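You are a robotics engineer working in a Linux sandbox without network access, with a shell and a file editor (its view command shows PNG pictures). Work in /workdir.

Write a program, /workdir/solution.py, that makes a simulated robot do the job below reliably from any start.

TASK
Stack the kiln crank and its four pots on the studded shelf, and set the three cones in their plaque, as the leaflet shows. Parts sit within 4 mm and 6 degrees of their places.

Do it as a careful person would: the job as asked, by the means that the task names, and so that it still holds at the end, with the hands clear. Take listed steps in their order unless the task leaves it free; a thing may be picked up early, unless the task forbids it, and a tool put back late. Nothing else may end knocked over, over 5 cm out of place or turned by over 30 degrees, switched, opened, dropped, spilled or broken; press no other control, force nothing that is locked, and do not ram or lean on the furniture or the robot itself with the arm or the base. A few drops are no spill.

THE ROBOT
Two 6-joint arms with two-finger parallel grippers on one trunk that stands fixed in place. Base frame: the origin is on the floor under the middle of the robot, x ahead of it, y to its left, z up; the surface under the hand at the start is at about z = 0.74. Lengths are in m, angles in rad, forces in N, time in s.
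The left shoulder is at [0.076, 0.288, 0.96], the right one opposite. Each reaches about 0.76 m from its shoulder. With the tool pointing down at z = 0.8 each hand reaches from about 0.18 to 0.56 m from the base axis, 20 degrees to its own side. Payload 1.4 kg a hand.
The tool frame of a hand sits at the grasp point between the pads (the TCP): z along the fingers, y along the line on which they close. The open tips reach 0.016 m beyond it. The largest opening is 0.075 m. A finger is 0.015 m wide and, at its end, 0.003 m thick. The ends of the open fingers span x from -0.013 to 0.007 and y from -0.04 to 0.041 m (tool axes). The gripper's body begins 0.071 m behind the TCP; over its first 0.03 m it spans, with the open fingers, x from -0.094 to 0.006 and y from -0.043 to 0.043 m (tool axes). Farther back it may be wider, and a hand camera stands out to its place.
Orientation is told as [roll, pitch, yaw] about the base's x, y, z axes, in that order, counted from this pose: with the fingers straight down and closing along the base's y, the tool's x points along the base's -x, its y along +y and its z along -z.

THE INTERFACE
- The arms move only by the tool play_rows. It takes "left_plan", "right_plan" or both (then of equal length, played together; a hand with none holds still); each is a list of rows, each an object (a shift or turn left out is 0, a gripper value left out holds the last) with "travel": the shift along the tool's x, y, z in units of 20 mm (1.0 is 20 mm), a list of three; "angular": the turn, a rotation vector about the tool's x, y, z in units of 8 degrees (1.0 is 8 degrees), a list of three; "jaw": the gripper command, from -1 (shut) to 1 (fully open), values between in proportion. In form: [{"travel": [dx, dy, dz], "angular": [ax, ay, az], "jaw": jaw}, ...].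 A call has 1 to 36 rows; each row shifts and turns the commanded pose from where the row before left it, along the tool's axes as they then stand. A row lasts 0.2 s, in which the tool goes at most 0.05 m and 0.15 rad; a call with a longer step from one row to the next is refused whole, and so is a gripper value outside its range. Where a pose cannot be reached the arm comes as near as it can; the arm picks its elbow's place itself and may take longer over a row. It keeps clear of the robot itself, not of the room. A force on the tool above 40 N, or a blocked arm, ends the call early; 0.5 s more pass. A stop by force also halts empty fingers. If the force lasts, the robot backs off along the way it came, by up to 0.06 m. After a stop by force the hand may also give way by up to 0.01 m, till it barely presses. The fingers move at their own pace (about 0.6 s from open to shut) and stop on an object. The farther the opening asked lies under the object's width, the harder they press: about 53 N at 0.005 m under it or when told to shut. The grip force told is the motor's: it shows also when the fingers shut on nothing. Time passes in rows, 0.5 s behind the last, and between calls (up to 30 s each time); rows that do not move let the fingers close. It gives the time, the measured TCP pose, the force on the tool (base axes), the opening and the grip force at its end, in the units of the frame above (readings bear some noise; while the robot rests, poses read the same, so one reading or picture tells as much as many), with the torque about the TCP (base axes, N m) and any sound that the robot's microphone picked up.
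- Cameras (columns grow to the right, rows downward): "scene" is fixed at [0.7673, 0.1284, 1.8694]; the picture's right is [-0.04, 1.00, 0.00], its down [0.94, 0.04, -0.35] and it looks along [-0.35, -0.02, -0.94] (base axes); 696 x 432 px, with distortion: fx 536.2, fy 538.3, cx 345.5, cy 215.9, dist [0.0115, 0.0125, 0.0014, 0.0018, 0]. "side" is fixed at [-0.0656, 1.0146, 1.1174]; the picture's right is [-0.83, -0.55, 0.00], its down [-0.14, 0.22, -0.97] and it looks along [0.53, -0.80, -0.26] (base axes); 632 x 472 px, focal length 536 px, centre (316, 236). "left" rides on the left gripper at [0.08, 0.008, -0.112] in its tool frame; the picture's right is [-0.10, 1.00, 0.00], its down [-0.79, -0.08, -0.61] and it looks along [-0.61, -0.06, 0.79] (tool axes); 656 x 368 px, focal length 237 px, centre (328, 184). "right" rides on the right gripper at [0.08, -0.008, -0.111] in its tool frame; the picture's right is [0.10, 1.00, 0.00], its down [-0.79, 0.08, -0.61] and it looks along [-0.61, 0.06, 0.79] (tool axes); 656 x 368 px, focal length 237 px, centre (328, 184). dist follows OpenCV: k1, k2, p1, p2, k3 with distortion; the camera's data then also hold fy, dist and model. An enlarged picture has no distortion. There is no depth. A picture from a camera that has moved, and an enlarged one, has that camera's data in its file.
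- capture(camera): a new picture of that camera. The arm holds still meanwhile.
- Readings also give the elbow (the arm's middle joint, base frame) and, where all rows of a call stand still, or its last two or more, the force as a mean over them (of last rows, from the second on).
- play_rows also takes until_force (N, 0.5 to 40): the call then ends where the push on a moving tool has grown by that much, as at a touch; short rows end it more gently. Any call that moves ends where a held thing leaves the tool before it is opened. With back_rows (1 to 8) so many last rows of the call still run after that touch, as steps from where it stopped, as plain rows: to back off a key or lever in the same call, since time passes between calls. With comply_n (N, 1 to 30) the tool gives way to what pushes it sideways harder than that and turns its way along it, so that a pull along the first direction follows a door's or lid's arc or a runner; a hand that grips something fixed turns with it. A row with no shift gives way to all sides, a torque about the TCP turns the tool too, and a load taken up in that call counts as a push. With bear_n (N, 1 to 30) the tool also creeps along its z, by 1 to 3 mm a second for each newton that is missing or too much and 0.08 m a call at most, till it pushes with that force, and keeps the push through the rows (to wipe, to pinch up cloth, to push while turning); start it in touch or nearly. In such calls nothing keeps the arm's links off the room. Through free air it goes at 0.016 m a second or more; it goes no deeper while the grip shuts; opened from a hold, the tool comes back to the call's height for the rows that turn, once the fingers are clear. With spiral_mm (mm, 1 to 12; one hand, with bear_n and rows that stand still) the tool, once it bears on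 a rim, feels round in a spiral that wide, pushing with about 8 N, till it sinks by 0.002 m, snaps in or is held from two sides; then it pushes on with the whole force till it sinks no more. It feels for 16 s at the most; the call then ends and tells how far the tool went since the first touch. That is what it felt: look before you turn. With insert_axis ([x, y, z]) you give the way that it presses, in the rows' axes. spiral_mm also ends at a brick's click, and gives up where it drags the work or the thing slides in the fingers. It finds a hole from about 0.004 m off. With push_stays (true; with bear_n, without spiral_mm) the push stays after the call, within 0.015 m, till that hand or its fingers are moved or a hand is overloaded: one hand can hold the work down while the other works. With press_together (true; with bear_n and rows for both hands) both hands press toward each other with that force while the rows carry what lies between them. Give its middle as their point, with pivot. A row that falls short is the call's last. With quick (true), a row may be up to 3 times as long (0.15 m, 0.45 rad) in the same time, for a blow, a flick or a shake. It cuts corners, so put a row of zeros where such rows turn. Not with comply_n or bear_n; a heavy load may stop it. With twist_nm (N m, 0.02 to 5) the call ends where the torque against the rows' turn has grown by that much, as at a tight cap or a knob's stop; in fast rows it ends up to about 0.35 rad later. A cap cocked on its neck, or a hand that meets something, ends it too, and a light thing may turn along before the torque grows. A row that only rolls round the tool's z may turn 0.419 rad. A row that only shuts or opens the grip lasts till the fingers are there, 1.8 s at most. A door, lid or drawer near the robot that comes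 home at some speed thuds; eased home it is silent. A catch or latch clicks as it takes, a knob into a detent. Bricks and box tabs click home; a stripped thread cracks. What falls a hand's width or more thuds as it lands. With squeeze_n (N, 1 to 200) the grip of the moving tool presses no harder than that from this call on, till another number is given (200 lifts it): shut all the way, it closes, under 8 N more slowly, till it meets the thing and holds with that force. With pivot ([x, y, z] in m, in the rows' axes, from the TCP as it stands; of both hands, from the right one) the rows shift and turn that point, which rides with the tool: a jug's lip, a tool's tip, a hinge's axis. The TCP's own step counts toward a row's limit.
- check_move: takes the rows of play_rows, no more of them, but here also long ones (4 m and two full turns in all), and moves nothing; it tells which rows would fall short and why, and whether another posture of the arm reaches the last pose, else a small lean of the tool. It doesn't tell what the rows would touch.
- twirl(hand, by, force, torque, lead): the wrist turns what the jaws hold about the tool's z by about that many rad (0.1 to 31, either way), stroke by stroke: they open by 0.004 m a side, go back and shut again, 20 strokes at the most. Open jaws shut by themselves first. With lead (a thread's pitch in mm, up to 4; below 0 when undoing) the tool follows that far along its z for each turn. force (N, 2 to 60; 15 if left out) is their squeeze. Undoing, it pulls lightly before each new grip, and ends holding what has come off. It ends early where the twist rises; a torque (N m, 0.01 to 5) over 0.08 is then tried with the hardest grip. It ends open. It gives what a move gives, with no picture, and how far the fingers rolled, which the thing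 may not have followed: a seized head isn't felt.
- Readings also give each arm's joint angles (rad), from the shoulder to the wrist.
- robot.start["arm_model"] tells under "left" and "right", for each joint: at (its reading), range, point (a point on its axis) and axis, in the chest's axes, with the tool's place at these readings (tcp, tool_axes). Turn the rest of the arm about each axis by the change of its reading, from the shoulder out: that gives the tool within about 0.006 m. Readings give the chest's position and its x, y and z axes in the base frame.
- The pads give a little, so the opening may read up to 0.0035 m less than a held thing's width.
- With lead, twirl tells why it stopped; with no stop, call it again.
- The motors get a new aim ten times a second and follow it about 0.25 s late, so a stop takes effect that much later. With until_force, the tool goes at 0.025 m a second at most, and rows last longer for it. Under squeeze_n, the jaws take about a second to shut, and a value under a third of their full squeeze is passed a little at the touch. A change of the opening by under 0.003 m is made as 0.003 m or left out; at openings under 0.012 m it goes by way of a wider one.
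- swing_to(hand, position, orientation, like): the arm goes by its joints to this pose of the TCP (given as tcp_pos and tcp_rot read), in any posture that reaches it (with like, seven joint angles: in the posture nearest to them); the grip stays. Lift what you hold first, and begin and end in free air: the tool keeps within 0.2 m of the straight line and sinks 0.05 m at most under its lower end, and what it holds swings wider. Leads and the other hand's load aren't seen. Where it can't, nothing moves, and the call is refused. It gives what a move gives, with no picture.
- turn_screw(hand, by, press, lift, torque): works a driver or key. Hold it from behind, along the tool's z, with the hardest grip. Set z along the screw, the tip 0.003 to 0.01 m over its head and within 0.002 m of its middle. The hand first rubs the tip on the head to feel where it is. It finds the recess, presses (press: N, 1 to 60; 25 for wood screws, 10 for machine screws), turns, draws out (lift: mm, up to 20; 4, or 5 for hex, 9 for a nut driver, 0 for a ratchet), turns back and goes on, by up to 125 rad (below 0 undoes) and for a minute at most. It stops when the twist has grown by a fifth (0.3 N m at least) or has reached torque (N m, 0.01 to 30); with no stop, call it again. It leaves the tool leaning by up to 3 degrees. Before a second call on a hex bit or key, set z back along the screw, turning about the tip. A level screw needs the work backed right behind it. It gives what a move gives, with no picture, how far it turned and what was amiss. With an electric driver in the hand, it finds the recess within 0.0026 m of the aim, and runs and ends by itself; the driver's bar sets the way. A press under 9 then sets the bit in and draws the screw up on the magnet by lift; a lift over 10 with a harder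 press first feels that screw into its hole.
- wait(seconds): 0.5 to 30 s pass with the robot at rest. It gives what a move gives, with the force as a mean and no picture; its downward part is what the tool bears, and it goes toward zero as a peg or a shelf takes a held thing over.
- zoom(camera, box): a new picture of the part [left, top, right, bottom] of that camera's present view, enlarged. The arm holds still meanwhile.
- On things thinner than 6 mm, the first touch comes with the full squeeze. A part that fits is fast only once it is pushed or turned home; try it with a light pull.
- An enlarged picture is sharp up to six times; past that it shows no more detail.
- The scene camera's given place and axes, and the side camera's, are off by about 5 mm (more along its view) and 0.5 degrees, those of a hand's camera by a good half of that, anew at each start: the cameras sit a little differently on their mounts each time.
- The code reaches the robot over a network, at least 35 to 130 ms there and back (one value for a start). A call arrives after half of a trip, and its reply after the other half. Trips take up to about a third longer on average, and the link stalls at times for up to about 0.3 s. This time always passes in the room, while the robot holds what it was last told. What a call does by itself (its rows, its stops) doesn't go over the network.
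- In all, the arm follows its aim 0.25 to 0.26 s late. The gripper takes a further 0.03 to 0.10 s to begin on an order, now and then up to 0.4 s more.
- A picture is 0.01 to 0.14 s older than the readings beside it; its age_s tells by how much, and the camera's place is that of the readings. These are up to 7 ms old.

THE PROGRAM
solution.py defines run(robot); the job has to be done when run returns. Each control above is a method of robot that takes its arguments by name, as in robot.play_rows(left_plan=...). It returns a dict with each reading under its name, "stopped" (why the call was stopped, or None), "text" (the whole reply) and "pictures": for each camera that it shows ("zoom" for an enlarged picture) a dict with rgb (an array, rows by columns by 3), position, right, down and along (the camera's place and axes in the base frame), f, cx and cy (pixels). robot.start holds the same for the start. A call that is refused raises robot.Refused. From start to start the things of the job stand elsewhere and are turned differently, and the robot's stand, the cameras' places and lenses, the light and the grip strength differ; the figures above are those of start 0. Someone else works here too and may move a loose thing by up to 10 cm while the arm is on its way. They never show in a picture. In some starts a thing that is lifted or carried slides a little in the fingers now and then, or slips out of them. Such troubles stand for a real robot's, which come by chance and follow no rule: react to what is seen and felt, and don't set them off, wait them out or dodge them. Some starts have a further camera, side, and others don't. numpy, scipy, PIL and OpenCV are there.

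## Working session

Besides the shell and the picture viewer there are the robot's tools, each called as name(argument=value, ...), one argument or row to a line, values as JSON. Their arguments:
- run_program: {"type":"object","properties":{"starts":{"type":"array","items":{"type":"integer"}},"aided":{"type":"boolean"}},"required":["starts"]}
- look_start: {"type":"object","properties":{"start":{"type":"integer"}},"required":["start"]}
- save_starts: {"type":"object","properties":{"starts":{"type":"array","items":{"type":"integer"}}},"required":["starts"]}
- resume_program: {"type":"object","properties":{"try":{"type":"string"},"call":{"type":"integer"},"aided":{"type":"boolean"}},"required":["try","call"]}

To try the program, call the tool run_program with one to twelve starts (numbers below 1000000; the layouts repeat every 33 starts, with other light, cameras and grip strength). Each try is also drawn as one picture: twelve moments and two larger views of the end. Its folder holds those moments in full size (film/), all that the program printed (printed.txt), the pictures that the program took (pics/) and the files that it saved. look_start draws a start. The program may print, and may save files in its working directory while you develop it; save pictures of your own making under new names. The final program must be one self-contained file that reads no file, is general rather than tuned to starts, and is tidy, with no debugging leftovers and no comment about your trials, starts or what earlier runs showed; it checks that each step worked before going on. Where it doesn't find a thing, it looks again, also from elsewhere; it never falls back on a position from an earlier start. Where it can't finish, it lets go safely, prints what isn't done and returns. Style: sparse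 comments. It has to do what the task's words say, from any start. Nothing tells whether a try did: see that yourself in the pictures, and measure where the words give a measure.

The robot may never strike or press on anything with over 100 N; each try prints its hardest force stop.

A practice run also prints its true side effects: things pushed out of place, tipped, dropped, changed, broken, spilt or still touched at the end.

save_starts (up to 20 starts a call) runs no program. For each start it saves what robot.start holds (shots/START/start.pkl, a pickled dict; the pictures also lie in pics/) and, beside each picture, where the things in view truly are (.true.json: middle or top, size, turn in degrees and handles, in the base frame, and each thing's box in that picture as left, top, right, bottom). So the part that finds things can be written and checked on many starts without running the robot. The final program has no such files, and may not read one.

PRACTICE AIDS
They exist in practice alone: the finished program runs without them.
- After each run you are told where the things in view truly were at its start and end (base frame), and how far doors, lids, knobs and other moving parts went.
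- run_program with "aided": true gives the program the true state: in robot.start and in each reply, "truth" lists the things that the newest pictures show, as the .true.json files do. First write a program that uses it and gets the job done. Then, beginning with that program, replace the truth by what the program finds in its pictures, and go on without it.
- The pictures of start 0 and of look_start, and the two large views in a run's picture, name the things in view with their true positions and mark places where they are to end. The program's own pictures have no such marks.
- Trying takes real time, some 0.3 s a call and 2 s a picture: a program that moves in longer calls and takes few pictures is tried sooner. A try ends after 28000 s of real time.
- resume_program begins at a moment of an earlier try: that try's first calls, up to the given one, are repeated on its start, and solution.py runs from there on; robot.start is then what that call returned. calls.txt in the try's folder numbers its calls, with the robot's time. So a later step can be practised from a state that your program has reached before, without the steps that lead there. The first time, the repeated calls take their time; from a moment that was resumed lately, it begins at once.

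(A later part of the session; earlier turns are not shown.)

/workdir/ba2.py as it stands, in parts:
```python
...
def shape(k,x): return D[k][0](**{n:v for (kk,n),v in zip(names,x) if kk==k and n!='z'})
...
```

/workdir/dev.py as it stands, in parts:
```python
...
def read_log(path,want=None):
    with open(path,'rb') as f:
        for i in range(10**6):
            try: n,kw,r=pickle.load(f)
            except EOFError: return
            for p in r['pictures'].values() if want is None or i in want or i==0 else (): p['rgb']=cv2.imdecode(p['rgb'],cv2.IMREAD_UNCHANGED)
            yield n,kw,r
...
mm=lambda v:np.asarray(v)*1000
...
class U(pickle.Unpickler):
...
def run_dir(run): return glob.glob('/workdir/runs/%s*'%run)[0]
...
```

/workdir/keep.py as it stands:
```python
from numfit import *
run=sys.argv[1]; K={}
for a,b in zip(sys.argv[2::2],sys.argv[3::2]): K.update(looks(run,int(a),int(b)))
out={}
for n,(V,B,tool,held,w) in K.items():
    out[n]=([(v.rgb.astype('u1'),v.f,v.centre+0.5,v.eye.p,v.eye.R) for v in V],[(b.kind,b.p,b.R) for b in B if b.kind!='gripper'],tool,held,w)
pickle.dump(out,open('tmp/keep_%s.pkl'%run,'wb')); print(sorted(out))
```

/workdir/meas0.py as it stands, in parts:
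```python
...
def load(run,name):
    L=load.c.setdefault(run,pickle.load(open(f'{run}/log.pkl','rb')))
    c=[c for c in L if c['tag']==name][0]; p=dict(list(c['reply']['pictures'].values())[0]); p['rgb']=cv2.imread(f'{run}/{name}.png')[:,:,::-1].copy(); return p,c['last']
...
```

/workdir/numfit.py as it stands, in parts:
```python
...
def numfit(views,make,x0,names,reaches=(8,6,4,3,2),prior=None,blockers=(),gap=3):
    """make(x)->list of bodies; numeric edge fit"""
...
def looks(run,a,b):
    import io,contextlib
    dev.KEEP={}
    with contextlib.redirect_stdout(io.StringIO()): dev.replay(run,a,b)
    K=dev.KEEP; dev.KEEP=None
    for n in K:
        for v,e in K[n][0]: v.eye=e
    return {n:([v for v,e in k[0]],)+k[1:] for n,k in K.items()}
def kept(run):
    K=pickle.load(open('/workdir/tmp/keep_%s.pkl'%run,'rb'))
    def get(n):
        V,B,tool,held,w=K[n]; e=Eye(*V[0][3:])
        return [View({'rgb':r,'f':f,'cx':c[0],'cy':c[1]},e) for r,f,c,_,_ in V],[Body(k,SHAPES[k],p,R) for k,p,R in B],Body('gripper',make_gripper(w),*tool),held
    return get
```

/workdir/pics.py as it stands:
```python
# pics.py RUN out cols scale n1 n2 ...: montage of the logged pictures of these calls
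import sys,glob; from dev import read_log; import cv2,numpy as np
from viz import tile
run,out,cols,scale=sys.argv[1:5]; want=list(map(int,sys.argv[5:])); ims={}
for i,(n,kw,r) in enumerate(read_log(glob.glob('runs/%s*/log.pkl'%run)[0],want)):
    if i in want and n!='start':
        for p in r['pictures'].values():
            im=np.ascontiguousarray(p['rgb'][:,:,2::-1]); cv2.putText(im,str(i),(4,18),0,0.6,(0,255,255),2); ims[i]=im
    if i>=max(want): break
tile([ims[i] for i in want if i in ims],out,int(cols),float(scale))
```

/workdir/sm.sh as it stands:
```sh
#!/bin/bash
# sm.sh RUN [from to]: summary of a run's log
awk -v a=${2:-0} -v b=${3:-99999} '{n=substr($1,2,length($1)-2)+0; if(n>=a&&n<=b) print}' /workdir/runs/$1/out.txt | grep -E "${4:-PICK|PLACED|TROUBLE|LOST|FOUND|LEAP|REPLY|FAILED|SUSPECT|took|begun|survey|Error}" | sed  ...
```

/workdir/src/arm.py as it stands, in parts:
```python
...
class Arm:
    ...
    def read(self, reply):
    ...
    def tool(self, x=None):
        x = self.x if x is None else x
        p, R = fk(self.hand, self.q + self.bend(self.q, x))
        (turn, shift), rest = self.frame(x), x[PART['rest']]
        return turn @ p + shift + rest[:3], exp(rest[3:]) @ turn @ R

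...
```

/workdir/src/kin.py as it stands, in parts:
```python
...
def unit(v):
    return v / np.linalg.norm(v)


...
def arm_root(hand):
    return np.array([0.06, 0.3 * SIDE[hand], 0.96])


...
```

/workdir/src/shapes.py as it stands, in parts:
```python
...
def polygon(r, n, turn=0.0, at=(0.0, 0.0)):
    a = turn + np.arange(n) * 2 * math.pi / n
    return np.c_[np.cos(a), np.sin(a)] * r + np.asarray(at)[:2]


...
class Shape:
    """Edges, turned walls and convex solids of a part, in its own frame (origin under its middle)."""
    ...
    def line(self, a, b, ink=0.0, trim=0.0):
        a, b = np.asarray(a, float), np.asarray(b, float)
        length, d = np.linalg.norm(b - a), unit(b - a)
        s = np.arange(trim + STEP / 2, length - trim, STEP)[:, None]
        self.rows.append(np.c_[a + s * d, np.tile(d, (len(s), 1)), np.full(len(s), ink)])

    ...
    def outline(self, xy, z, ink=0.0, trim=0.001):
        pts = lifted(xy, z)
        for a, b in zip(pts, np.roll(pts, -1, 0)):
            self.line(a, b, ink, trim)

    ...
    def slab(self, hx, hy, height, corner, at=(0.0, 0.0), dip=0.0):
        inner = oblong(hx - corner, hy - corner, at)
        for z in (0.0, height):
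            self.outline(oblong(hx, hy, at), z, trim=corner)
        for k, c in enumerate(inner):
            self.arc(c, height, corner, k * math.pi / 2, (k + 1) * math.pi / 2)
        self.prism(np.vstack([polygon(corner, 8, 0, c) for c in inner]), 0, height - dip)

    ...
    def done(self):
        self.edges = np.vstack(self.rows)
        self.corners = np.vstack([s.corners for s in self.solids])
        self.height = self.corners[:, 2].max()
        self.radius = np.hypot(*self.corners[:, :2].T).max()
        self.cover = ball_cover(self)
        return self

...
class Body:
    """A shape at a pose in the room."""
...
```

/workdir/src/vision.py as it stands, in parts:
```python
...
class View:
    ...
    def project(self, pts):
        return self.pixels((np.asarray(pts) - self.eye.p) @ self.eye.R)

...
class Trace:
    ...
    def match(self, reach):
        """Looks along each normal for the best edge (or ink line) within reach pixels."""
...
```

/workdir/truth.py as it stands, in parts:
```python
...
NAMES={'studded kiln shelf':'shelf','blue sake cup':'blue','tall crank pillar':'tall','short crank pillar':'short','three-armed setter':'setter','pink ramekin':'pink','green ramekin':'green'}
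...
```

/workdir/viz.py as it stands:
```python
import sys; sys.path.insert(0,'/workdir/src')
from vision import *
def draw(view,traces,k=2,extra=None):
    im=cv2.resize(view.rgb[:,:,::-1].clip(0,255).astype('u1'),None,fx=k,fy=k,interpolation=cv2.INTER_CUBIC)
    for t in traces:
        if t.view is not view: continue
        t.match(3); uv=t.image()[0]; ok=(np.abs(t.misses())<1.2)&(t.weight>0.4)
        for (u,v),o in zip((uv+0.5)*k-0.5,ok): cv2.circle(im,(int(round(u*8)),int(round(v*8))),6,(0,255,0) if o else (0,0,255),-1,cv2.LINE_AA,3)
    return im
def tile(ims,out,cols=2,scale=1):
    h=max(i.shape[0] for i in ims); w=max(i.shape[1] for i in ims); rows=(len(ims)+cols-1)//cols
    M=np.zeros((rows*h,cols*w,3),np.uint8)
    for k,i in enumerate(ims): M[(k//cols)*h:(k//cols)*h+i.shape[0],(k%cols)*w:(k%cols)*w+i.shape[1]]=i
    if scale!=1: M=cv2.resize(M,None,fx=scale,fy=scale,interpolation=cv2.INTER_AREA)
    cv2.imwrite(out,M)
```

resume_program(
  try="015_start2",
  call=602,
  aided=true,
)

```text
start 2: the program ran to its end; ended at 1157 s after 8 calls; force stops 0; side effects: crank plaque is still touched; picture: runs/016_start2/film.png
truly, at the start (base frame, m): studded kiln shelf middle [0.583, 0.051, 0.752], turned -86.0 degrees; blue sake cup middle [0.667, -0.402, 0.768], turned -82.0 degrees; tall crank pillar middle [0.581, -0.098, 0.785], turned -5.0 degrees; tall crank pillar middle [0.644, -0.131, 0.785], turned -166.0 degrees; tall crank pillar middle [0.538, -0.227, 0.785], turned -93.0 degrees; three-armed setter middle [0.44, 0.272, 0.746], turned -103.0 degrees; pink ramekin middle [0.546, -0.422, 0.755], turned 100.0 degrees; short crank pillar middle [0.657, -0.214, 0.77], turned 107.0 degrees; short crank pillar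 middle [0.416, -0.095, 0.77], turned 164.0 degrees; short crank pillar middle [0.694, -0.148, 0.77], turned 75.0 degrees; three-armed setter middle [0.634, 0.284, 0.746], turned -90.0 degrees; green ramekin middle [0.465, -0.323, 0.755], turned 67.0 degrees; short crank pillar middle [0.427, 0.014, 0.77], turned 36.0 degrees; short crank pillar middle [0.397, -0.361, 0.77], turned -27.0 degrees; short crank pillar middle [0.669, -0.306, 0.77], turned 144.0 degrees; three-armed setter middle [0.516, 0.484, 0.746], turned -109.0 degrees
truly, at the end (base frame, m): studded kiln shelf middle [0.583, 0.051, 0.752], turned -86.0 degrees; blue sake cup middle [0.607, 0.054, 0.784], turned -33.0 degrees; tall crank pillar middle [0.677, 0.057, 0.801], turned 29.0 degrees; tall crank pillar middle [0.564, 0.112, 0.801], turned -131.0 degrees; tall crank pillar middle [0.574, -0.012, 0.801], turned -73.0 degrees; three-armed setter middle [0.599, 0.036, 0.936], turned 154.0 degrees; pink ramekin middle [0.605, 0.054, 0.853], turned 136.0 degrees; short crank pillar middle [0.565, 0.112, 0.868], turned 140.0 degrees; short crank pillar middle [0.575, -0.012, 0.868], turned 169.0 degrees; short crank pillar middle [0.566, 0.112, 0.92], turned 94.0 degrees; three-armed setter middle [0.625, 0.053, 0.884], turned -86.0 degrees; green ramekin middle [0.607, 0.054, 0.905], turned 162.0 degrees; short crank pillar middle [0.678, 0.057, 0.868], turned 56.0 degrees; short crank pillar middle [0.679, 0.058, 0.92], turned 68.0 degrees; short crank pillar middle [0.575, -0.012, 0.92], turned 179.0 degrees; three-armed setter middle [0.597, 0.037, 0.832], turned 154.0 degrees
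```

```bash
cd /workdir && cat runs/016_start2/out.txt; python pics.py 016_start2 tmp/a.png 2 1.2 1 2 3 4 5 6 7 8 && echo ok
```

```text
[3] [441.1 270.2 843.3] [333.8 174.6]
[5] [248.2 129.1 858.6] [343.4 283.4]
[7] [499.5 200.4 953.6] [324.7  66.2]
[8] took 93s
ok
```

View /workdir/tmp/a.png

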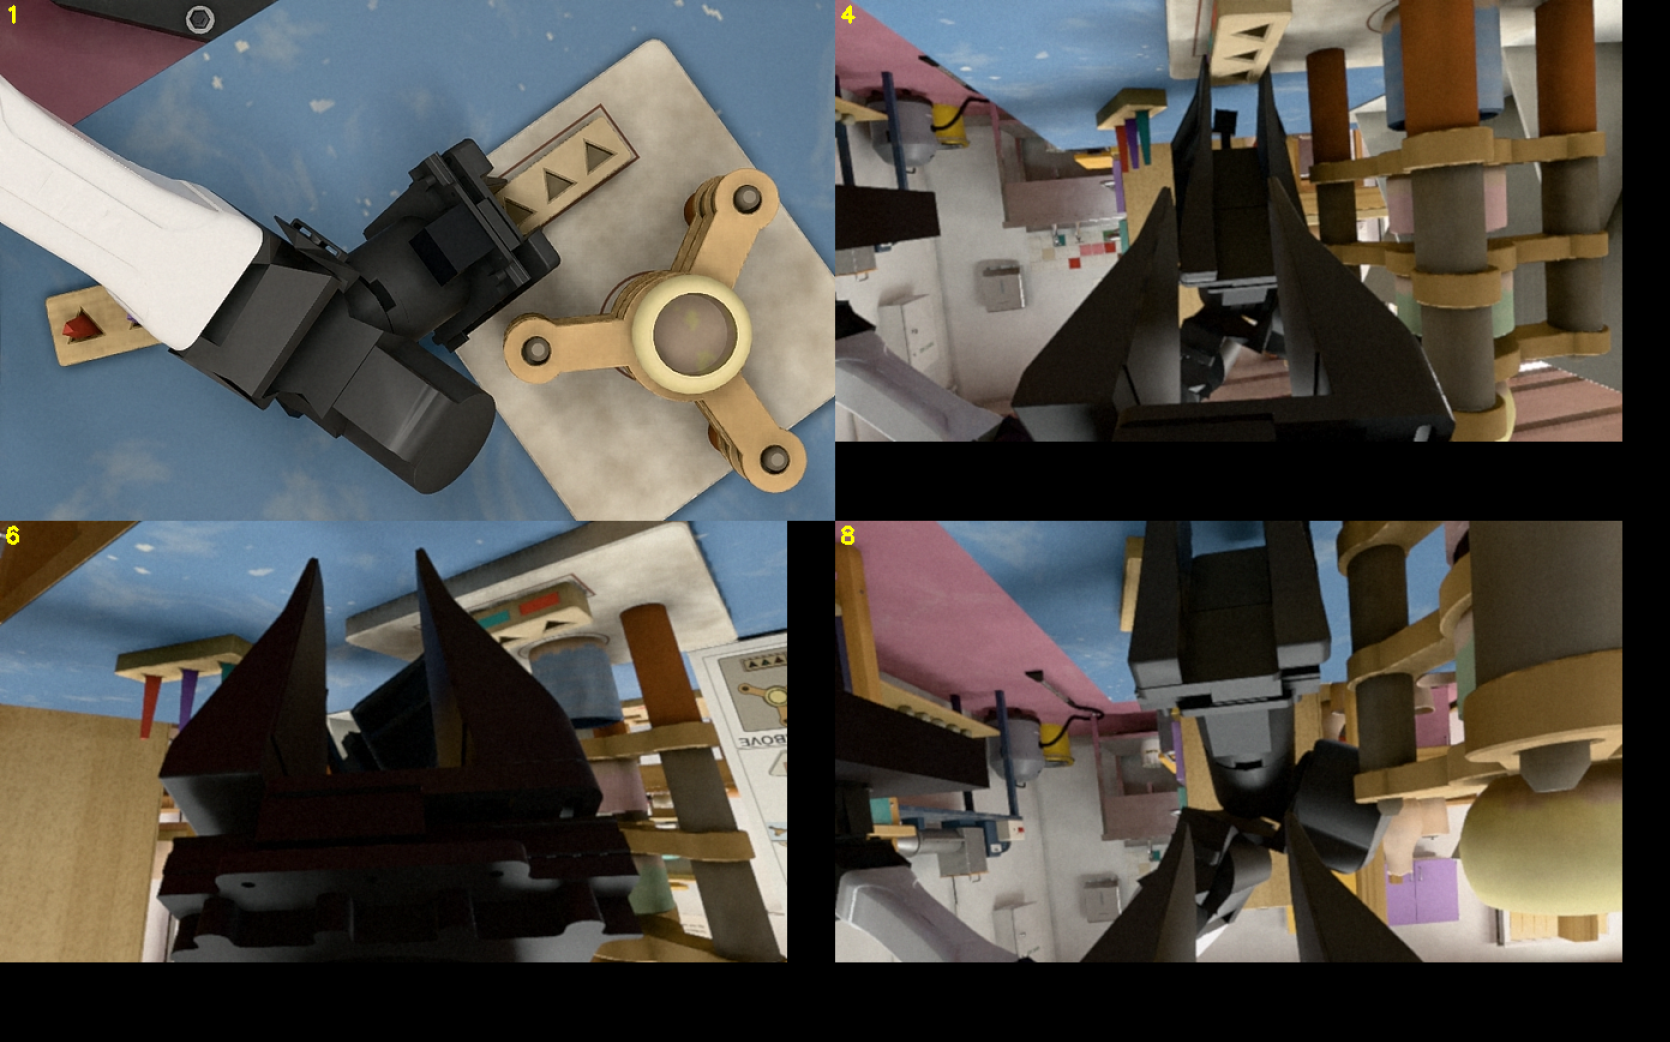

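```bash
cd /workdir && cat > t.py <<'E'
import dev
from dev import *
from viz import *
dev.ROBOT=None
ims=[]
for i,(n,kw,r) in enumerate(read_log('runs/016_start2/log.pkl')):
    if i in(4,6):
        im=r['pictures']['zoom']['rgb'][:,:,::-1]
        im=im[0:110,260:400] if i==4 else im[20:130,360:500]
        ims.append(cv2.resize(np.clip(255*(im/255.)**0.7,0,255).astype('u1')[::-1,::-1],None,fx=5,fy=5,interpolation=cv2.INTER_CUBIC))
tile(ims,'tmp/a.png',2)
E
python t.py
```

```text
(no output)
```

View /workdir/tmp/a.png

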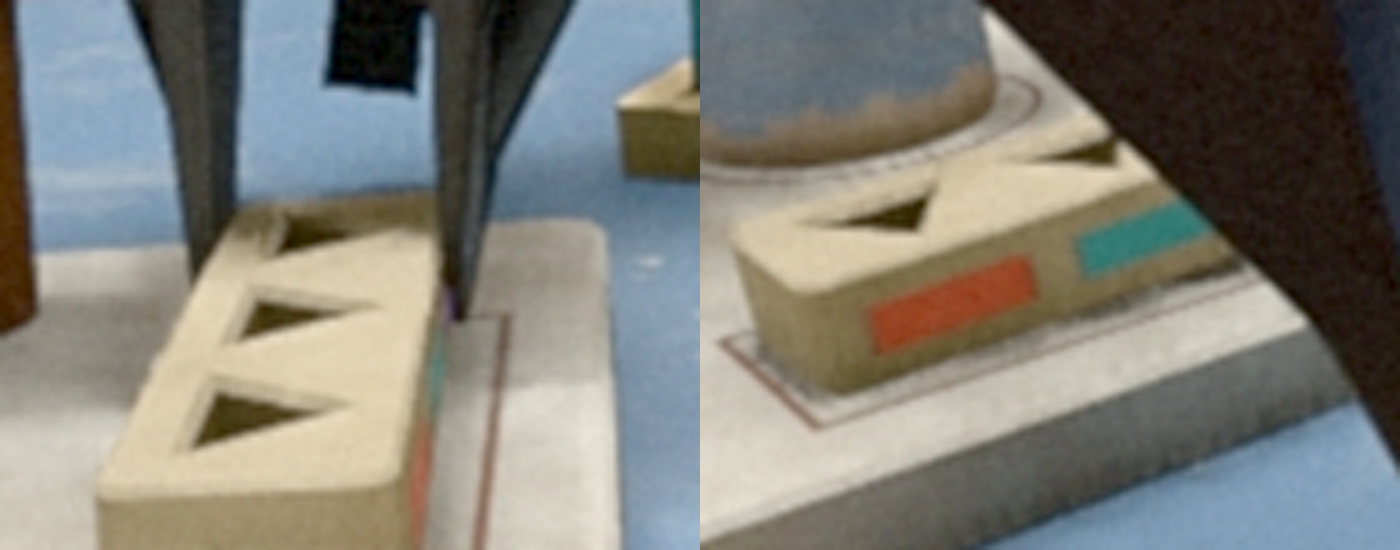

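```bash
cd /workdir && cat truth.py | head -40; python - <<'E'
import dev
from dev import *
for i,(n,kw,r) in enumerate(read_log('runs/015_start3/log.pkl',())):
    if i in (47,48,49,50,51,52): print(i,n,[ (t['name'],t.get('middle'),t.get('turn')) for t in r.get('truth',[])][:2], list(r.get('truth',[{}])[0]) if i==47 and r.get('truth') else '')
    if i>52: break
E
```

```text
from devlib import *
from viz import *
import json
NAMES={'studded kiln shelf':'shelf','blue sake cup':'blue','tall crank pillar':'tall','short crank pillar':'short','three-armed setter':'setter','pink ramekin':'pink','green ramekin':'green'}
def bodies_of(things):
    out=[]
    for t in things:
        k=NAMES.get(t['name'])
        if not k: continue
        R=rz(np.radians(t['yaw'])); p=np.array(t['centre'],float); p[2]=TABLE
        p=p+R@{'shelf':[0,0.0222,0],'setter':[0,-0.018,0]}.get(k,[0,0,0]); out.append(Body(k,SHAPES[k],p,R))
    return out
def truth(s):
    seen={}
    for c in('scene','side','left','right'):
        try:
            for t in json.load(open(f'shots/{s}/pics/000_{c}.true.json'))['things']: seen[(t['name'],tuple(t['centre']))]=t
        except FileNotFoundError: pass
    return bodies_of(seen.values())
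def undist(p,k=1):
    p=dict(p)
    K=np.array([[p['f'],0,p['cx']-0.5],[0,p.get('fy',p['f']),p['cy']-0.5],[0,0,1]]); K2=np.array([[p['f']*k,0,p['cx']*k-0.5],[0,p['f']*k,p['cy']*k-0.5],[0,0,1]]); h,w=p['rgb'].shape[:2]
    m=cv2.initUndistortRectifyMap(K,np.array(p.get('dist',[0]*5),float),None,K2,(int(w*k),int(h*k)),cv2.CV_32FC1)
    p['rgb']=cv2.remap(p['rgb'],*m,cv2.INTER_CUBIC); p['f']*=k; p['cx']*=k; p['cy']*=k
    return p
def start(s): return pickle.load(open(f'shots/{s}/start.pkl','rb'))
if __name__=='__main__':
    print(json.load(open('shots/3/pics/000_scene.true.json'))['things'][1])
    E={}
    for s in range(33):
        B=truth(s); p=undist(start(s)['pictures']['scene'],2); v=View(p,eye_of(p)); F=Fit([v],B,{},spread_of(0.008,0.012,0.012,0.012))
        F.sweep(v.eye,grid(0,0,(0.02,0.02),(0.03,0.0025),(0.03,0.0025),(0.03,0.015)),3); F.settle((6,4,4,3,2)); E[s]=(v.eye.p,v.eye.R); print(s,len(B),(F.twist(v.eye)*1000).round(0),'%.2f'%F.support()[0],end='\n' if s%2 else ' | ')
    pickle.dump(E,open('tmp/eyes.pkl','wb'))
47 capture [('studded kiln shelf', None, None), ('blue sake cup', None, None)] ['name', 'centre', 'size', 'yaw', 'tilt', 'foot_top_z']
48 zoom [('studded kiln shelf', None, None), ('blue sake cup', None, None)] 
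49 play_rows [('studded kiln shelf', None, None), ('blue sake cup', None, None)] 
50 play_rows [('studded kiln shelf', None, None), ('blue sake cup', None, None)] 
51 play_rows [('studded kiln shelf', None, None), ('blue sake cup', None, None)] 
52 play_rows [('studded kiln shelf', None, None), ('blue sake cup', None, None)] 
```

```bash
cd /workdir && cat > inhand.py <<'E'
# true vs estimated in-hand pose at the last look before release, from snapshots + replay
import dev,io,contextlib,sys,re
from dev import *
from truth import NAMES
run=sys.argv[1]; L=[r.get('truth') for n,kw,r in read_log(dev.run_dir(run)+'/log.pkl',())]
def true(n,kind,p):
    c=[t for t in L[n] or [] if NAMES.get(t['name'])==kind]
    return min((np.array(t['centre']) for t in c),key=lambda q:np.linalg.norm(q-p),default=None)
def shelf(n):
    t=next(t for t in L[n] if NAMES.get(t['name'])=='shelf'); return np.array(t['centre'])+rz(np.radians(t['yaw']))@[0,0.0222,0]
out=open(dev.run_dir(run)+'/out.txt').read().split('\n')
cur=None
for l in out:
    m=re.match(r'\[(\d+)\] PICK (\w+) (\w+) .*-> \[(.*?)\] tilt (\d+)',l)
    if m: cur=m.groups(); looks=[]
    m=re.match(r'\[(\d+)\]   look',l)
    if m and cur: looks.append(int(m[1]))
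    m=re.match(r'\[(\d+)\]   release at \[(.*?)\]',l)
    if m: rel=int(m[1]),np.array(m[2].split(),float)/1000,looks[-1]
    m=re.match(r'\[(\d+)\] PLACED (\w+) \[(.*?)\] vs shelf \[(.*?)\]',l)
    if m and cur[1] in('blue','pink','green'):
        n=int(m[1]); goal=np.array(cur[3].split(),float)/1000; est=goal+np.array(m[3].split(),float)/1000
        h=SHAPES[cur[1]].height/2*UP; s=shelf(n); out_=unit((goal-arm_root(cur[2]))*[1,1,0]); B=np.c_[out_,np.cross(UP,out_),UP]
        f=lambda k:mm((true(k,cur[1],goal+h)-h-np.r_[s[:2],goal[2]])@B)
        print(run,cur[1],cur[2],cur[4],'true: look',f(rel[2]),'pre',f(rel[0]-1),'rel',f(rel[0]),'open',f(rel[0]+1),'end',f(n),'est rel',mm((rel[1]-goal)@B),'est end',mm((est-goal)@B)[:2])
E
for s in 1 2 3 6; do python inhand.py 015_start$s; done | sed -E 's/ +/ /g; s/\[ /[/g'; python - <<'E'
import dev
from dev import *
for i,(n,kw,r) in enumerate(read_log('runs/015_start3/log.pkl',())):
    if i in (47,48,49,50,51,52): print(i,n,r['truth'][1])
    if i>52: break
E
```

```text
015_start1 blue right 35 true: look [-0. 0.2 4. ] pre [3.6 -0.2 0. ] rel [3.6 -0.2 0. ] open [3.6 -0.2 0. ] end [3.6 -0.2 0. ] est rel [1.8 -0.1 1.5] est end [3.2 0.2]
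015_start1 blue left 20 true: look [2. 0. 7.1] pre [2.4 -0.9 0. ] rel [2.4 -0.9 0. ] open [2.4 -0.9 0. ] end [2.4 -0.9 0. ] est rel [0.6 -0.7 0.9] est end [1.9 -0.5]
015_start1 pink right 41 true: look [-0. 0.2 10. ] pre [1.4 0.3 1. ] rel [1.4 0.3 -0. ] open [1.4 0.3 -0. ] end [1.4 0.3 -0. ] est rel [0.4 0.7 -0.3] est end [1.5 0.3]
015_start1 green right 41 true: look [2.4 -3.1 7. ] pre [2.8 0.4 1. ] rel [1.4 0.3 -0. ] open [2.1 -0.3 -0. ] end [2.1 -0.3 -0. ] est rel [-0.2 -0.6 -0.5] est end [1.7 0.9]
015_start2 blue right 54 true: look [0.7 1.3 7.1] pre [3.7 0.5 3. ] rel [2.3 0.2 0. ] open [2.3 0.2 0. ] end [2.3 0.2 0. ] est rel [1.2 0.3 -0.6] est end [1.5 0.1]
015_start2 pink right 54 true: look [0.7 1.3 6. ] pre [1.5 0.7 3. ] rel [0.1 0.5 -0. ] open [0.1 0.5 -0. ] end [0.1 0.5 -0. ] est rel [-0.4 -0.2 0.2] est end [-0.7 -0. ]
015_start2 green right 54 true: look [0.1 0.5 6. ] pre [2.3 0.2 1. ] rel [1.8 -0.6 1. ] open [1.8 -0.6 -0. ] end [1.8 -0.6 -0. ] est rel [0.6 0.4 1.7] est end [0.3 -0.4]
015_start3 blue right 46 true: look [2.3 -1.7 7.1] pre [2.9 -1. 1. ] rel [3.6 -0.2 1. ] open [4.3 -0.8 0. ] end [4.3 -0.8 0. ] est rel [1.3 0.3 0.9] est end [3.8 0.1]
015_start3 blue left 20 true: look [1.5 -1.4 10.1] pre [1.5 -1.4 1. ] rel [1.5 -1.4 0. ] open [1.5 -1.4 0. ] end [1.5 -1.4 0. ] est rel [0.2 -0.5 0.7] est end [1. -0.3]
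015_start3 pink left 41 true: look [-0.2 0.1 9. ] pre [2. -0.1 1. ] rel [2.4 -1. -0. ] open [2.4 -1. -0. ] end [2.4 -1. -0. ] est rel [1.2 -0.6 -0.1] est end [3.3 -0.4]
015_start3 pink left 28 true: look [0.2 -0.8 10. ] pre [-0.8 -1.2 -0. ] rel [0.2 -0.8 -0. ] open [0.2 -0.8 -0. ] end [0.2 -0.8 -0. ] est rel [-0.1 -0.7 0.4] est end [0.5 -0.4]
015_start3 green right 54 true: look [2. 1.1 4. ] pre [2.9 -1. -0. ] rel [4.3 -0.8 -0. ] open [4.3 -0.8 -0. ] end [4.3 -0.8 -0. ] est rel [2.9 -0.5 1.1] est end [3.6 -0.4]
015_start3 green left 35 true: look [2.4 -1. 11. ] pre [1.1 -0.5 2. ] rel [2. -0.1 -0. ] open [2. -0.1 -0. ] end [2. -0.1 -0. ] est rel [0.7 -0.8 0.2] est end [0.7 -0.5]
015_start6 blue right 54 true: look [1.6 -1.5 8.1] pre [1.4 -0.1 1. ] rel [1.4 -0.1 0. ] open [1.4 -0.1 0. ] end [1.4 -0.1 0. ] est rel [0.3 0. 0.6] est end [0.8 0.9]
015_start6 pink right 54 true: look [-0.6 -1. 1. ] pre [3. -1.3 5. ] rel [3.6 -0.5 1. ] open [3.6 -0.5 -0. ] end [3.6 -0.5 -0. ] est rel [2.2 -1. -0.2] est end [2.4 -0.8]
015_start6 pink left 35 true: look [0.6 -1. 10. ] pre [1.5 -0.7 1. ] rel [2.4 -0.3 1. ] open [2.8 -1.3 -0. ] end [2.8 -1.3 -0. ] est rel [0.8 0.1 0.5] est end [2.1 -0.6]
015_start6 green right 54 true: look [1.6 -1.5 7. ] pre [3. -1.3 -0. ] rel [3.6 -0.5 -0. ] open [3.6 -0.5 -0. ] end [3.6 -0.5 -0. ] est rel [1.5 -0. 0.2] est end [1.7 -0.2]
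47 capture {'name': 'blue sake cup', 'centre': [0.545, 0.108, 0.791], 'size': [0.054, 0.052, 0.056], 'yaw': -61.0, 'tilt': 2, 'foot_top_z': [0.762, 0.82]}
48 zoom {'name': 'blue sake cup', 'centre': [0.545, 0.108, 0.791], 'size': [0.054, 0.052, 0.056], 'yaw': -61.0, 'tilt': 2, 'foot_top_z': [0.762, 0.82]}
49 play_rows {'name': 'blue sake cup', 'centre': [0.544, 0.108, 0.785], 'size': [0.054, 0.052, 0.056], 'yaw': -61.0, 'tilt': 2, 'foot_top_z': [0.757, 0.814]}
50 play_rows {'name': 'blue sake cup', 'centre': [0.545, 0.109, 0.785], 'size': [0.054, 0.052, 0.056], 'yaw': -61.0, 'tilt': 2, 'foot_top_z': [0.756, 0.814]}
51 play_rows {'name': 'blue sake cup', 'centre': [0.545, 0.11, 0.785], 'size': [0.054, 0.052, 0.056], 'yaw': -61.0, 'tilt': 2, 'foot_top_z': [0.756, 0.814]}
52 play_rows {'name': 'blue sake cup', 'centre': [0.546, 0.11, 0.784], 'size': [0.054, 0.052, 0.056], 'yaw': -61.0, 'tilt': 0, 'foot_top_z': [0.756, 0.812]}
```

```bash
cd /workdir && cat > inhand2.py <<'E'
import dev,io,contextlib,sys,re,glob
from dev import *
from truth import NAMES
rows=[]
for run in sys.argv[1:]:
    d=dev.run_dir(run); L=[r.get('truth') for n,kw,r in read_log(d+'/log.pkl',())]
    def true(n,b):
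        c=[t for t in L[n] or [] if NAMES.get(t['name'])==b.kind]; p=b.at(b.shape.height/2*UP)
        c=[(np.array(t['centre'])+rz(np.radians(t['yaw']))@{'shelf':[0,0.0222,0],'setter':[0,-0.018,0]}.get(b.kind,[0,0,0])-p,t['tilt']) for t in c]
        c=[x for x in c if np.linalg.norm(x[0])<0.02]
        return min(c,key=lambda x:np.linalg.norm(x[0]),default=None)
    for f in sorted(glob.glob(d+'/snap/*.pkl')):
        n=int(f[-8:-4]); job=dev.U(open(f,'rb')).load(); arm=job.busy; b=arm.held
        if b is None or not true(n,b): continue
        S=[(c,true(n,c)) for c in job.room.bodies if c is not b]; S=[(c,t[0]) for c,t in S if t]
        w=np.array([np.exp(-(np.linalg.norm(c.p-b.p)/0.15)**2)+1e-3 for c,t in S]); off=w@np.array([t for c,t in S])/w.sum(); off[2]=0
        e,tilt=true(n,b); p,R=arm.tool(); o=unit(np.cross(R[:,1],UP)); o*=np.sign(o@(b.p-arm.eye().p)); B=np.c_[o,np.cross(UP,o),UP]
        rows.append((b.kind,math.degrees(math.acos(-R[2,2])),*mm((e-off)@B),tilt,math.degrees(b.lean)))
for kinds in (('blue',),('pink','green'),('tall',),('short',),('setter',)):
  for lo,hi in((0,38),(38,90)):
    A=np.array([r[1:] for r in rows if r[0] in kinds and lo<=r[1]<hi])
    if len(A): print(kinds,len(A),'tilt,out,side,up,truetilt,esttilt',A.mean(0),A.std(0))
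E
python inhand2.py 015_start1 015_start2 015_start3 015_start6
```

```text
('blue',) 3 tilt,out,side,up,truetilt,esttilt [24.2  1.1 -0.1 -0.6  1.   0.5] [7.1 0.9 0.4 0.2 0.  0.2]
('blue',) 3 tilt,out,side,up,truetilt,esttilt [50.   0.7 -0.4 -0.7  1.7  2.9] [3.7 1.  0.7 0.4 0.5 0.3]
('pink', 'green') 3 tilt,out,side,up,truetilt,esttilt [31.9  1.2 -0.1 -0.3  0.7  1.5] [3.5 0.1 0.2 0.6 0.5 0.5]
('pink', 'green') 8 tilt,out,side,up,truetilt,esttilt [48.6  0.2  0.1  0.1  1.   1.3] [6.3 1.2 0.3 0.4 0.5 0.3]
('tall',) 3 tilt,out,side,up,truetilt,esttilt [29.3 -0.   0.  -0.6  0.7  0.5] [6.9 0.4 0.4 0.2 0.5 0.2]
('tall',) 9 tilt,out,side,up,truetilt,esttilt [50.2 -0.6  0.1 -0.3  1.1  0.6] [8.9 0.3 0.4 0.3 0.6 0.6]
('short',) 8 tilt,out,side,up,truetilt,esttilt [26.1 -0.8  0.7  0.1  0.   0.4] [8.4 1.  0.8 0.3 0.  0.3]
('short',) 17 tilt,out,side,up,truetilt,esttilt [47.5 -0.9  0.1 -0.2  0.9  0.9] [5.1 1.2 0.8 0.3 0.2 0.4]
('setter',) 4 tilt,out,side,up,truetilt,esttilt [19.9  0.1 -0.6 -0.4  1.5  1.5] [8.6 0.9 0.5 0.3 0.5 0.5]
('setter',) 8 tilt,out,side,up,truetilt,esttilt [40.1 -0.7  0.6 -0.3  1.8  2. ] [1.7 1.6 0.7 0.5 0.7 0.6]
```

```bash
cd /workdir && python keep.py 015_start1 677 684 710 717 785 792 & cd /workdir && python keep.py 015_start3 697 742 749 778 ; wait; ./sm.sh 015_start3 700 812 "look|settle|PICK|PLACED|miss" | cut -c1-130 | awk '/look|PICK|PLACED|settle/{print; next} {printf "%s%s%s%s%s ", $1,$4,",",$5","$6,""}' | tail -42 | cut -c1-210
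```

```text
[680, 683, 713, 716, 788, 791]
[669, 681, 683, 685, 690, 694, 699, 703, 706, 714, 720, 724, 730, 733, 736, 756, 761, 768, 772, 775]
[703] look l [-0.8 0.2 0.5 -0.7 -1.8 0.9] 0.81/2158 plaque [0.4 -0.1 0.4 1.3 0.4 9.8] 0.82/594 5s
[704][1.2,-0.8,1.8] [706] look l [-0.3 -0.5 0.3 -0.2 0.3 -0.2] 0.86/1977 plaque [0.4 -0.3 0.1 -2.6 -0.7 8.9] 0.91/593 8s
[707][1.7,-0.4,1.4] [708][0.2,-0.2,0.2] [708] settle [0.3 -0.3 0.3] in 2
[709][-0.4,-0.1,-0.9] [710][-0.,-0.1,-1.4] [712][2.5,-0.8,0.9] [714] look l [-0. 0. -0.2 -1.3 -0.2 0.2] 0.85/2474 plaque [0.3 0.2 0. 0. 0. 0. ] 0.88/753 5s
[714] PLACED plaque [-0.3 -1.1 0. ] vs shelf [-0.1 -102.7 16. ] yaw -0.3 t=1858
[714] PICK red right [406.6 -103.6 745.1] -> [440.4 143.8 761.1] tilt 41 pt [0. -1.5 42. ] cost 0.5+0.1
[720] look r [0.4 0.2 0.1 -0.8 0.4 -0.1] 0.89/1829 red [-0.5 -0.4 0. 0. 0. 33.5] 0.95/224 10s
[721][-0.9,-0.7,-0.9] [721] settle [-0.9 -0.7 -0.9] in 0
[722][-0.4,1.1,0.1] [724] look r [-0.1 0.7 -0.1 -1.2 -0.1 0.4] 0.80/1833 red [-0.4 -0. 0. 0. 0. -38.8] 0.94/245 13s
[725][-0.4,0.,1.6] [726][0.2,0.,-0.3] [726] settle [0.2 0. -0.3] in 2
[728][0.7,-0.6,0.1] [730] look r [0.5 -1. 0.3 -1. -0.5 0.2] 0.85/1927 red [0.1 0.4 0.1 7.4 1.8 10.3] 0.96/178 8s
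[733] look r [-0.2 0.1 -0.3 0.5 0.7 -0.3] 0.78/2661 red [0.1 0.2 0.2 7.8 2.6 1.3] 0.93/145 6s
[734][0.8,-0.5,0.2] [736] look r [0. -0.1 0.3 1.4 0.7 0.3] 0.77/2563 red [0.1 0.2 0.1 9.7 3.2 2.5] 0.92/159 5s
[737][0.5,-0.6,-0.9] [738][-0.5,0.8,0.2] [739][0.,0.9,1.8] [740][0.1,0.8,1.8] [741][-0.8,-0.6,-1.6] [742][0.3,-0.4,-0.2] [742] settle [0.4 -0.4 -0.2] in 6
[743][0.1,0.1,-1.7] [744][0.5,0.4,-0.4] [745][0.2,-0.5,-2.2] [747][-0.2,-0.7,0.3] [749] look r [0. -0.2 -0.3 0.5 0.1 -0.1] 0.80/2395 red [-0. 0. 0. 0. 0. -2.4] 0.93/239 7s
[749] PLACED red [-0.6 0.4 0. ] vs shelf [-29.1 -101.2 21.1] yaw -1.2 t=1963
[749] PICK teal left [404.4 -31.5 745.1] -> [437.9 115.8 761.1] tilt 35 pt [0. -1.5 42. ] cost 0.3+1.7
[756] look l [-0.2 -0.7 -0.4 0.9 -0.3 0.8] 0.92/947 teal [0.2 -0.1 0. 0. 0. 4.7] 0.91/223 5s
[757][4.5,3.7,1.1] [758][0.8,-0.1,0. [758] settle [0.8 -0.1 0. ] in 1
[759][-0.,0.5,1.9] [761] look l [0. -0.2 0.3 0.8 -0.1 0.2] 0.91/872 teal [-0.1 -0.8 0. 0. 0. -2.2] 0.91/231 6s
[762][0.8,1.4,0.5] [763][-0.3,0.1,1.3] [764][0.6,-0.4,-0.3] [764] settle [0.6 -0.4 -0.3] in 3
[766][-0.5,0.5,-1. [768] look l [-0.4 -0.4 -0.1 -0.2 0.3 -0.2] 0.90/582 teal [0.7 0.2 0.3 2.6 -21. 1.2] 0.84/170 4s
[772] look l [-0.8 -0.5 -0.3 3.1 -0.1 -0.2] 0.78/2495 teal [-0.6 0.4 0.4 14.5 11.4 3.8] 0.85/138 4s
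[773][1.3,-0.2,1. [775] look l [-0.5 0.3 -0. 1.5 1.1 0.7] 0.75/2291 teal [-0.5 0.5 0.2 17.2 11. 3.5] 0.84/149 10s
[776][0.6,-0.6,0.6] [777][0.1,-0.9,0.7] [778][-0.2,-0.4,-0.8] [778] settle [-0.1 -0.5 -0.8] in 3
[779][0.3,0.2,-0.2] [780][0.5,-0.3,0.4] [781][0.5,-0.,-1.5] [783][2.5,-0.9,0.4] [785] look l [0.3 0.2 0.2 0.8 -0. -0. ] 0.79/2285 teal [1.2 0. 0. 0. 0. 6.6] 0.93/219 6s
[785] PLACED teal [-0.4 0.1 0. ] vs shelf [-0. -101.9 21.1] yaw 0.2 t=2059
[785] PICK purple right [405.4 -67.3 745.1] -> [436. 87.8 761.1] tilt 50 pt [0. -1.5 42. ] cost 0.5+1.1
[792] look r [0.7 0.4 0.1 -1. 1.6 0.9] 0.83/2173 purple [0.2 0.9 0. 0. 0. 6.2] 0.96/245 13s
[793][-0.4,0.9,-1.3] [793] settle [-0.4 0.9 -1.3] in 0
[794][0.8,0.3,-0.1] [796] look r [-0.5 1.1 0.1 -0.8 0.3 2.2] 0.81/2094 purple [0. 0.5 0. 0. 0. 9.6] 0.97/247 11s
[797][1.7,-1.1,0.7] [798][-0.6,-0.3,-0.3] [798] settle [-0.6 -0.3 -0.3] in 2
[800][-0.7,-0.8,-0.9] [802] look r [0.1 -0.9 0.2 0. 0.1 -2.2] 0.86/2229 purple [-0. 0.3 1. 8.5 4. -4.5] 0.95/195 11s
[805] look r [0.1 -0.7 -0.3 0.5 0.1 0.6] 0.82/2863 purple [-0. 0.3 0.9 11.6 5. -7.5] 0.95/154 9s
[806][0.2,0.8,0.1] [808] look r [-0. -0.1 -0. 0.9 0.7 0.3] 0.81/3022 purple [-0. 0.4 1. 13.1 5.4 -5.5] 0.93/169 8s
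[809][0.4,0.7,1.3] [810][-0.2,-0.1,0.5] [810] settle [-0.3 -0.1 0.5] in 2
[811][-1.3,-1.2,-4.4] [812][0.1,-0.4,0.3] 
```

```bash
cd /workdir && cat > t.py <<'E'
from numfit import *
def holder(hx,hy,top,pitch,inner,dip,outer,shift,lw,l0,l1):
    s=Shape(); s.slab(hx,hy,top,0.003,dip=0.002)
    for k in(-1,0,1):
        s.outline(polygon(inner,3,-math.pi/2,(k*pitch,shift)),top-dip); s.outline(polygon(outer,3,-math.pi/2,(k*pitch,shift)),top)
        c=[(k*pitch+a*lw,-hy-0.0002,z) for a,z in((-1,l0),(1,l0),(1,l1),(-1,l1))]
        for a,b in zip(c,c[1:]+c[:1]): s.line(a,b,trim=0.001)
    return s.done()
x0=[0.045,0.015,0.0159,0.028,0.0102,0.0012,0.0135,0.002,0.0095,0.004,0.012]; names='hx hy top pitch inner dip outer shift lw l0 l1'.split()
ims=[]
for run,ns in(('015_start1',(683,716,791)),('015_start3',(714,736,775))):
    get=kept(run)
    for n in ns:
        V,B,g,h=get(n); b=next(b for b in B if b.kind=='plaque'); others=[c for c in B if c is not b]+[g]
        make=lambda x:[Body('plaque',holder(*x[:11]),b.p+x[11:14],rz(x[14])@b.R)]
        x,im=numfit(V[-1:],make,x0+[0]*4,names,prior=[0.0001,0.0002,0.0002,0.0001,.002,.001,.003,.0005,.002,.002,.002,.002,.002,.0005,.02],blockers=others)
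        uv=V[-1].project(b.p); u,v=np.clip(uv.astype(int)-[200,90],0,[256,148]); ims.append(cv2.resize(im[0][v:v+220,u:u+400],None,fx=1.6,fy=1.6,interpolation=cv2.INTER_CUBIC))
tile(ims,'tmp/a.png',3)
E
python t.py
```

```text
{'hx': (45.31, 0.08), 'hy': (15.0, 0.06), 'top': (15.42, 0.07), 'pitch': (27.78, 0.07), 'inner': (8.91, 0.12), 'dip': (0.87, 0.05), 'outer': (12.31, 0.09), 'shift': (2.92, 0.07), 'lw': (9.73, 0.24), 'l0': (4.98, 0.07), 'l1': (11.5, 0.07)}
{'hx': (44.81, 0.1), 'hy': (15.27, 0.05), 'top': (15.82, 0.19), 'pitch': (28.2, 0.08), 'inner': (10.25, 0.08), 'dip': (1.44, 0.1), 'outer': (12.52, 0.07), 'shift': (2.17, 0.04), 'lw': (9.48, 0.95), 'l0': (4.0, 2.0), 'l1': (15.01, 0.3)}
{'hx': (44.85, 0.09), 'hy': (15.27, 0.06), 'top': (15.76, 0.09), 'pitch': (28.2, 0.07), 'inner': (9.48, 0.14), 'dip': (0.86, 0.05), 'outer': (12.84, 0.13), 'shift': (2.87, 0.09), 'lw': (9.53, 0.13), 'l0': (5.09, 0.1), 'l1': (11.77, 0.09)}
{'hx': (44.81, 0.08), 'hy': (15.11, 0.03), 'top': (15.81, 0.19), 'pitch': (28.2, 0.06), 'inner': (10.08, 0.05), 'dip': (1.59, 0.23), 'outer': (12.57, 0.05), 'shift': (1.98, 0.03), 'lw': (10.05, 2.0), 'l0': (4.0, 1.66), 'l1': (6.52, 1.65)}
{'hx': (44.67, 0.09), 'hy': (15.25, 0.05), 'top': (15.77, 0.19), 'pitch': (28.37, 0.07), 'inner': (9.92, 0.08), 'dip': (1.14, 0.05), 'outer': (12.63, 0.08), 'shift': (2.93, 0.06), 'lw': (10.05, 0.16), 'l0': (5.02, 0.22), 'l1': (11.72, 0.2)}
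{'hx': (45.05, 0.09), 'hy': (15.02, 0.05), 'top': (15.85, 0.13), 'pitch': (28.07, 0.06), 'inner': (9.84, 0.07), 'dip': (1.2, 0.05), 'outer': (12.34, 0.08), 'shift': (2.93, 0.06), 'lw': (10.16, 0.12), 'l0': (5.16, 0.14), 'l1': (11.87, 0.13)}
```

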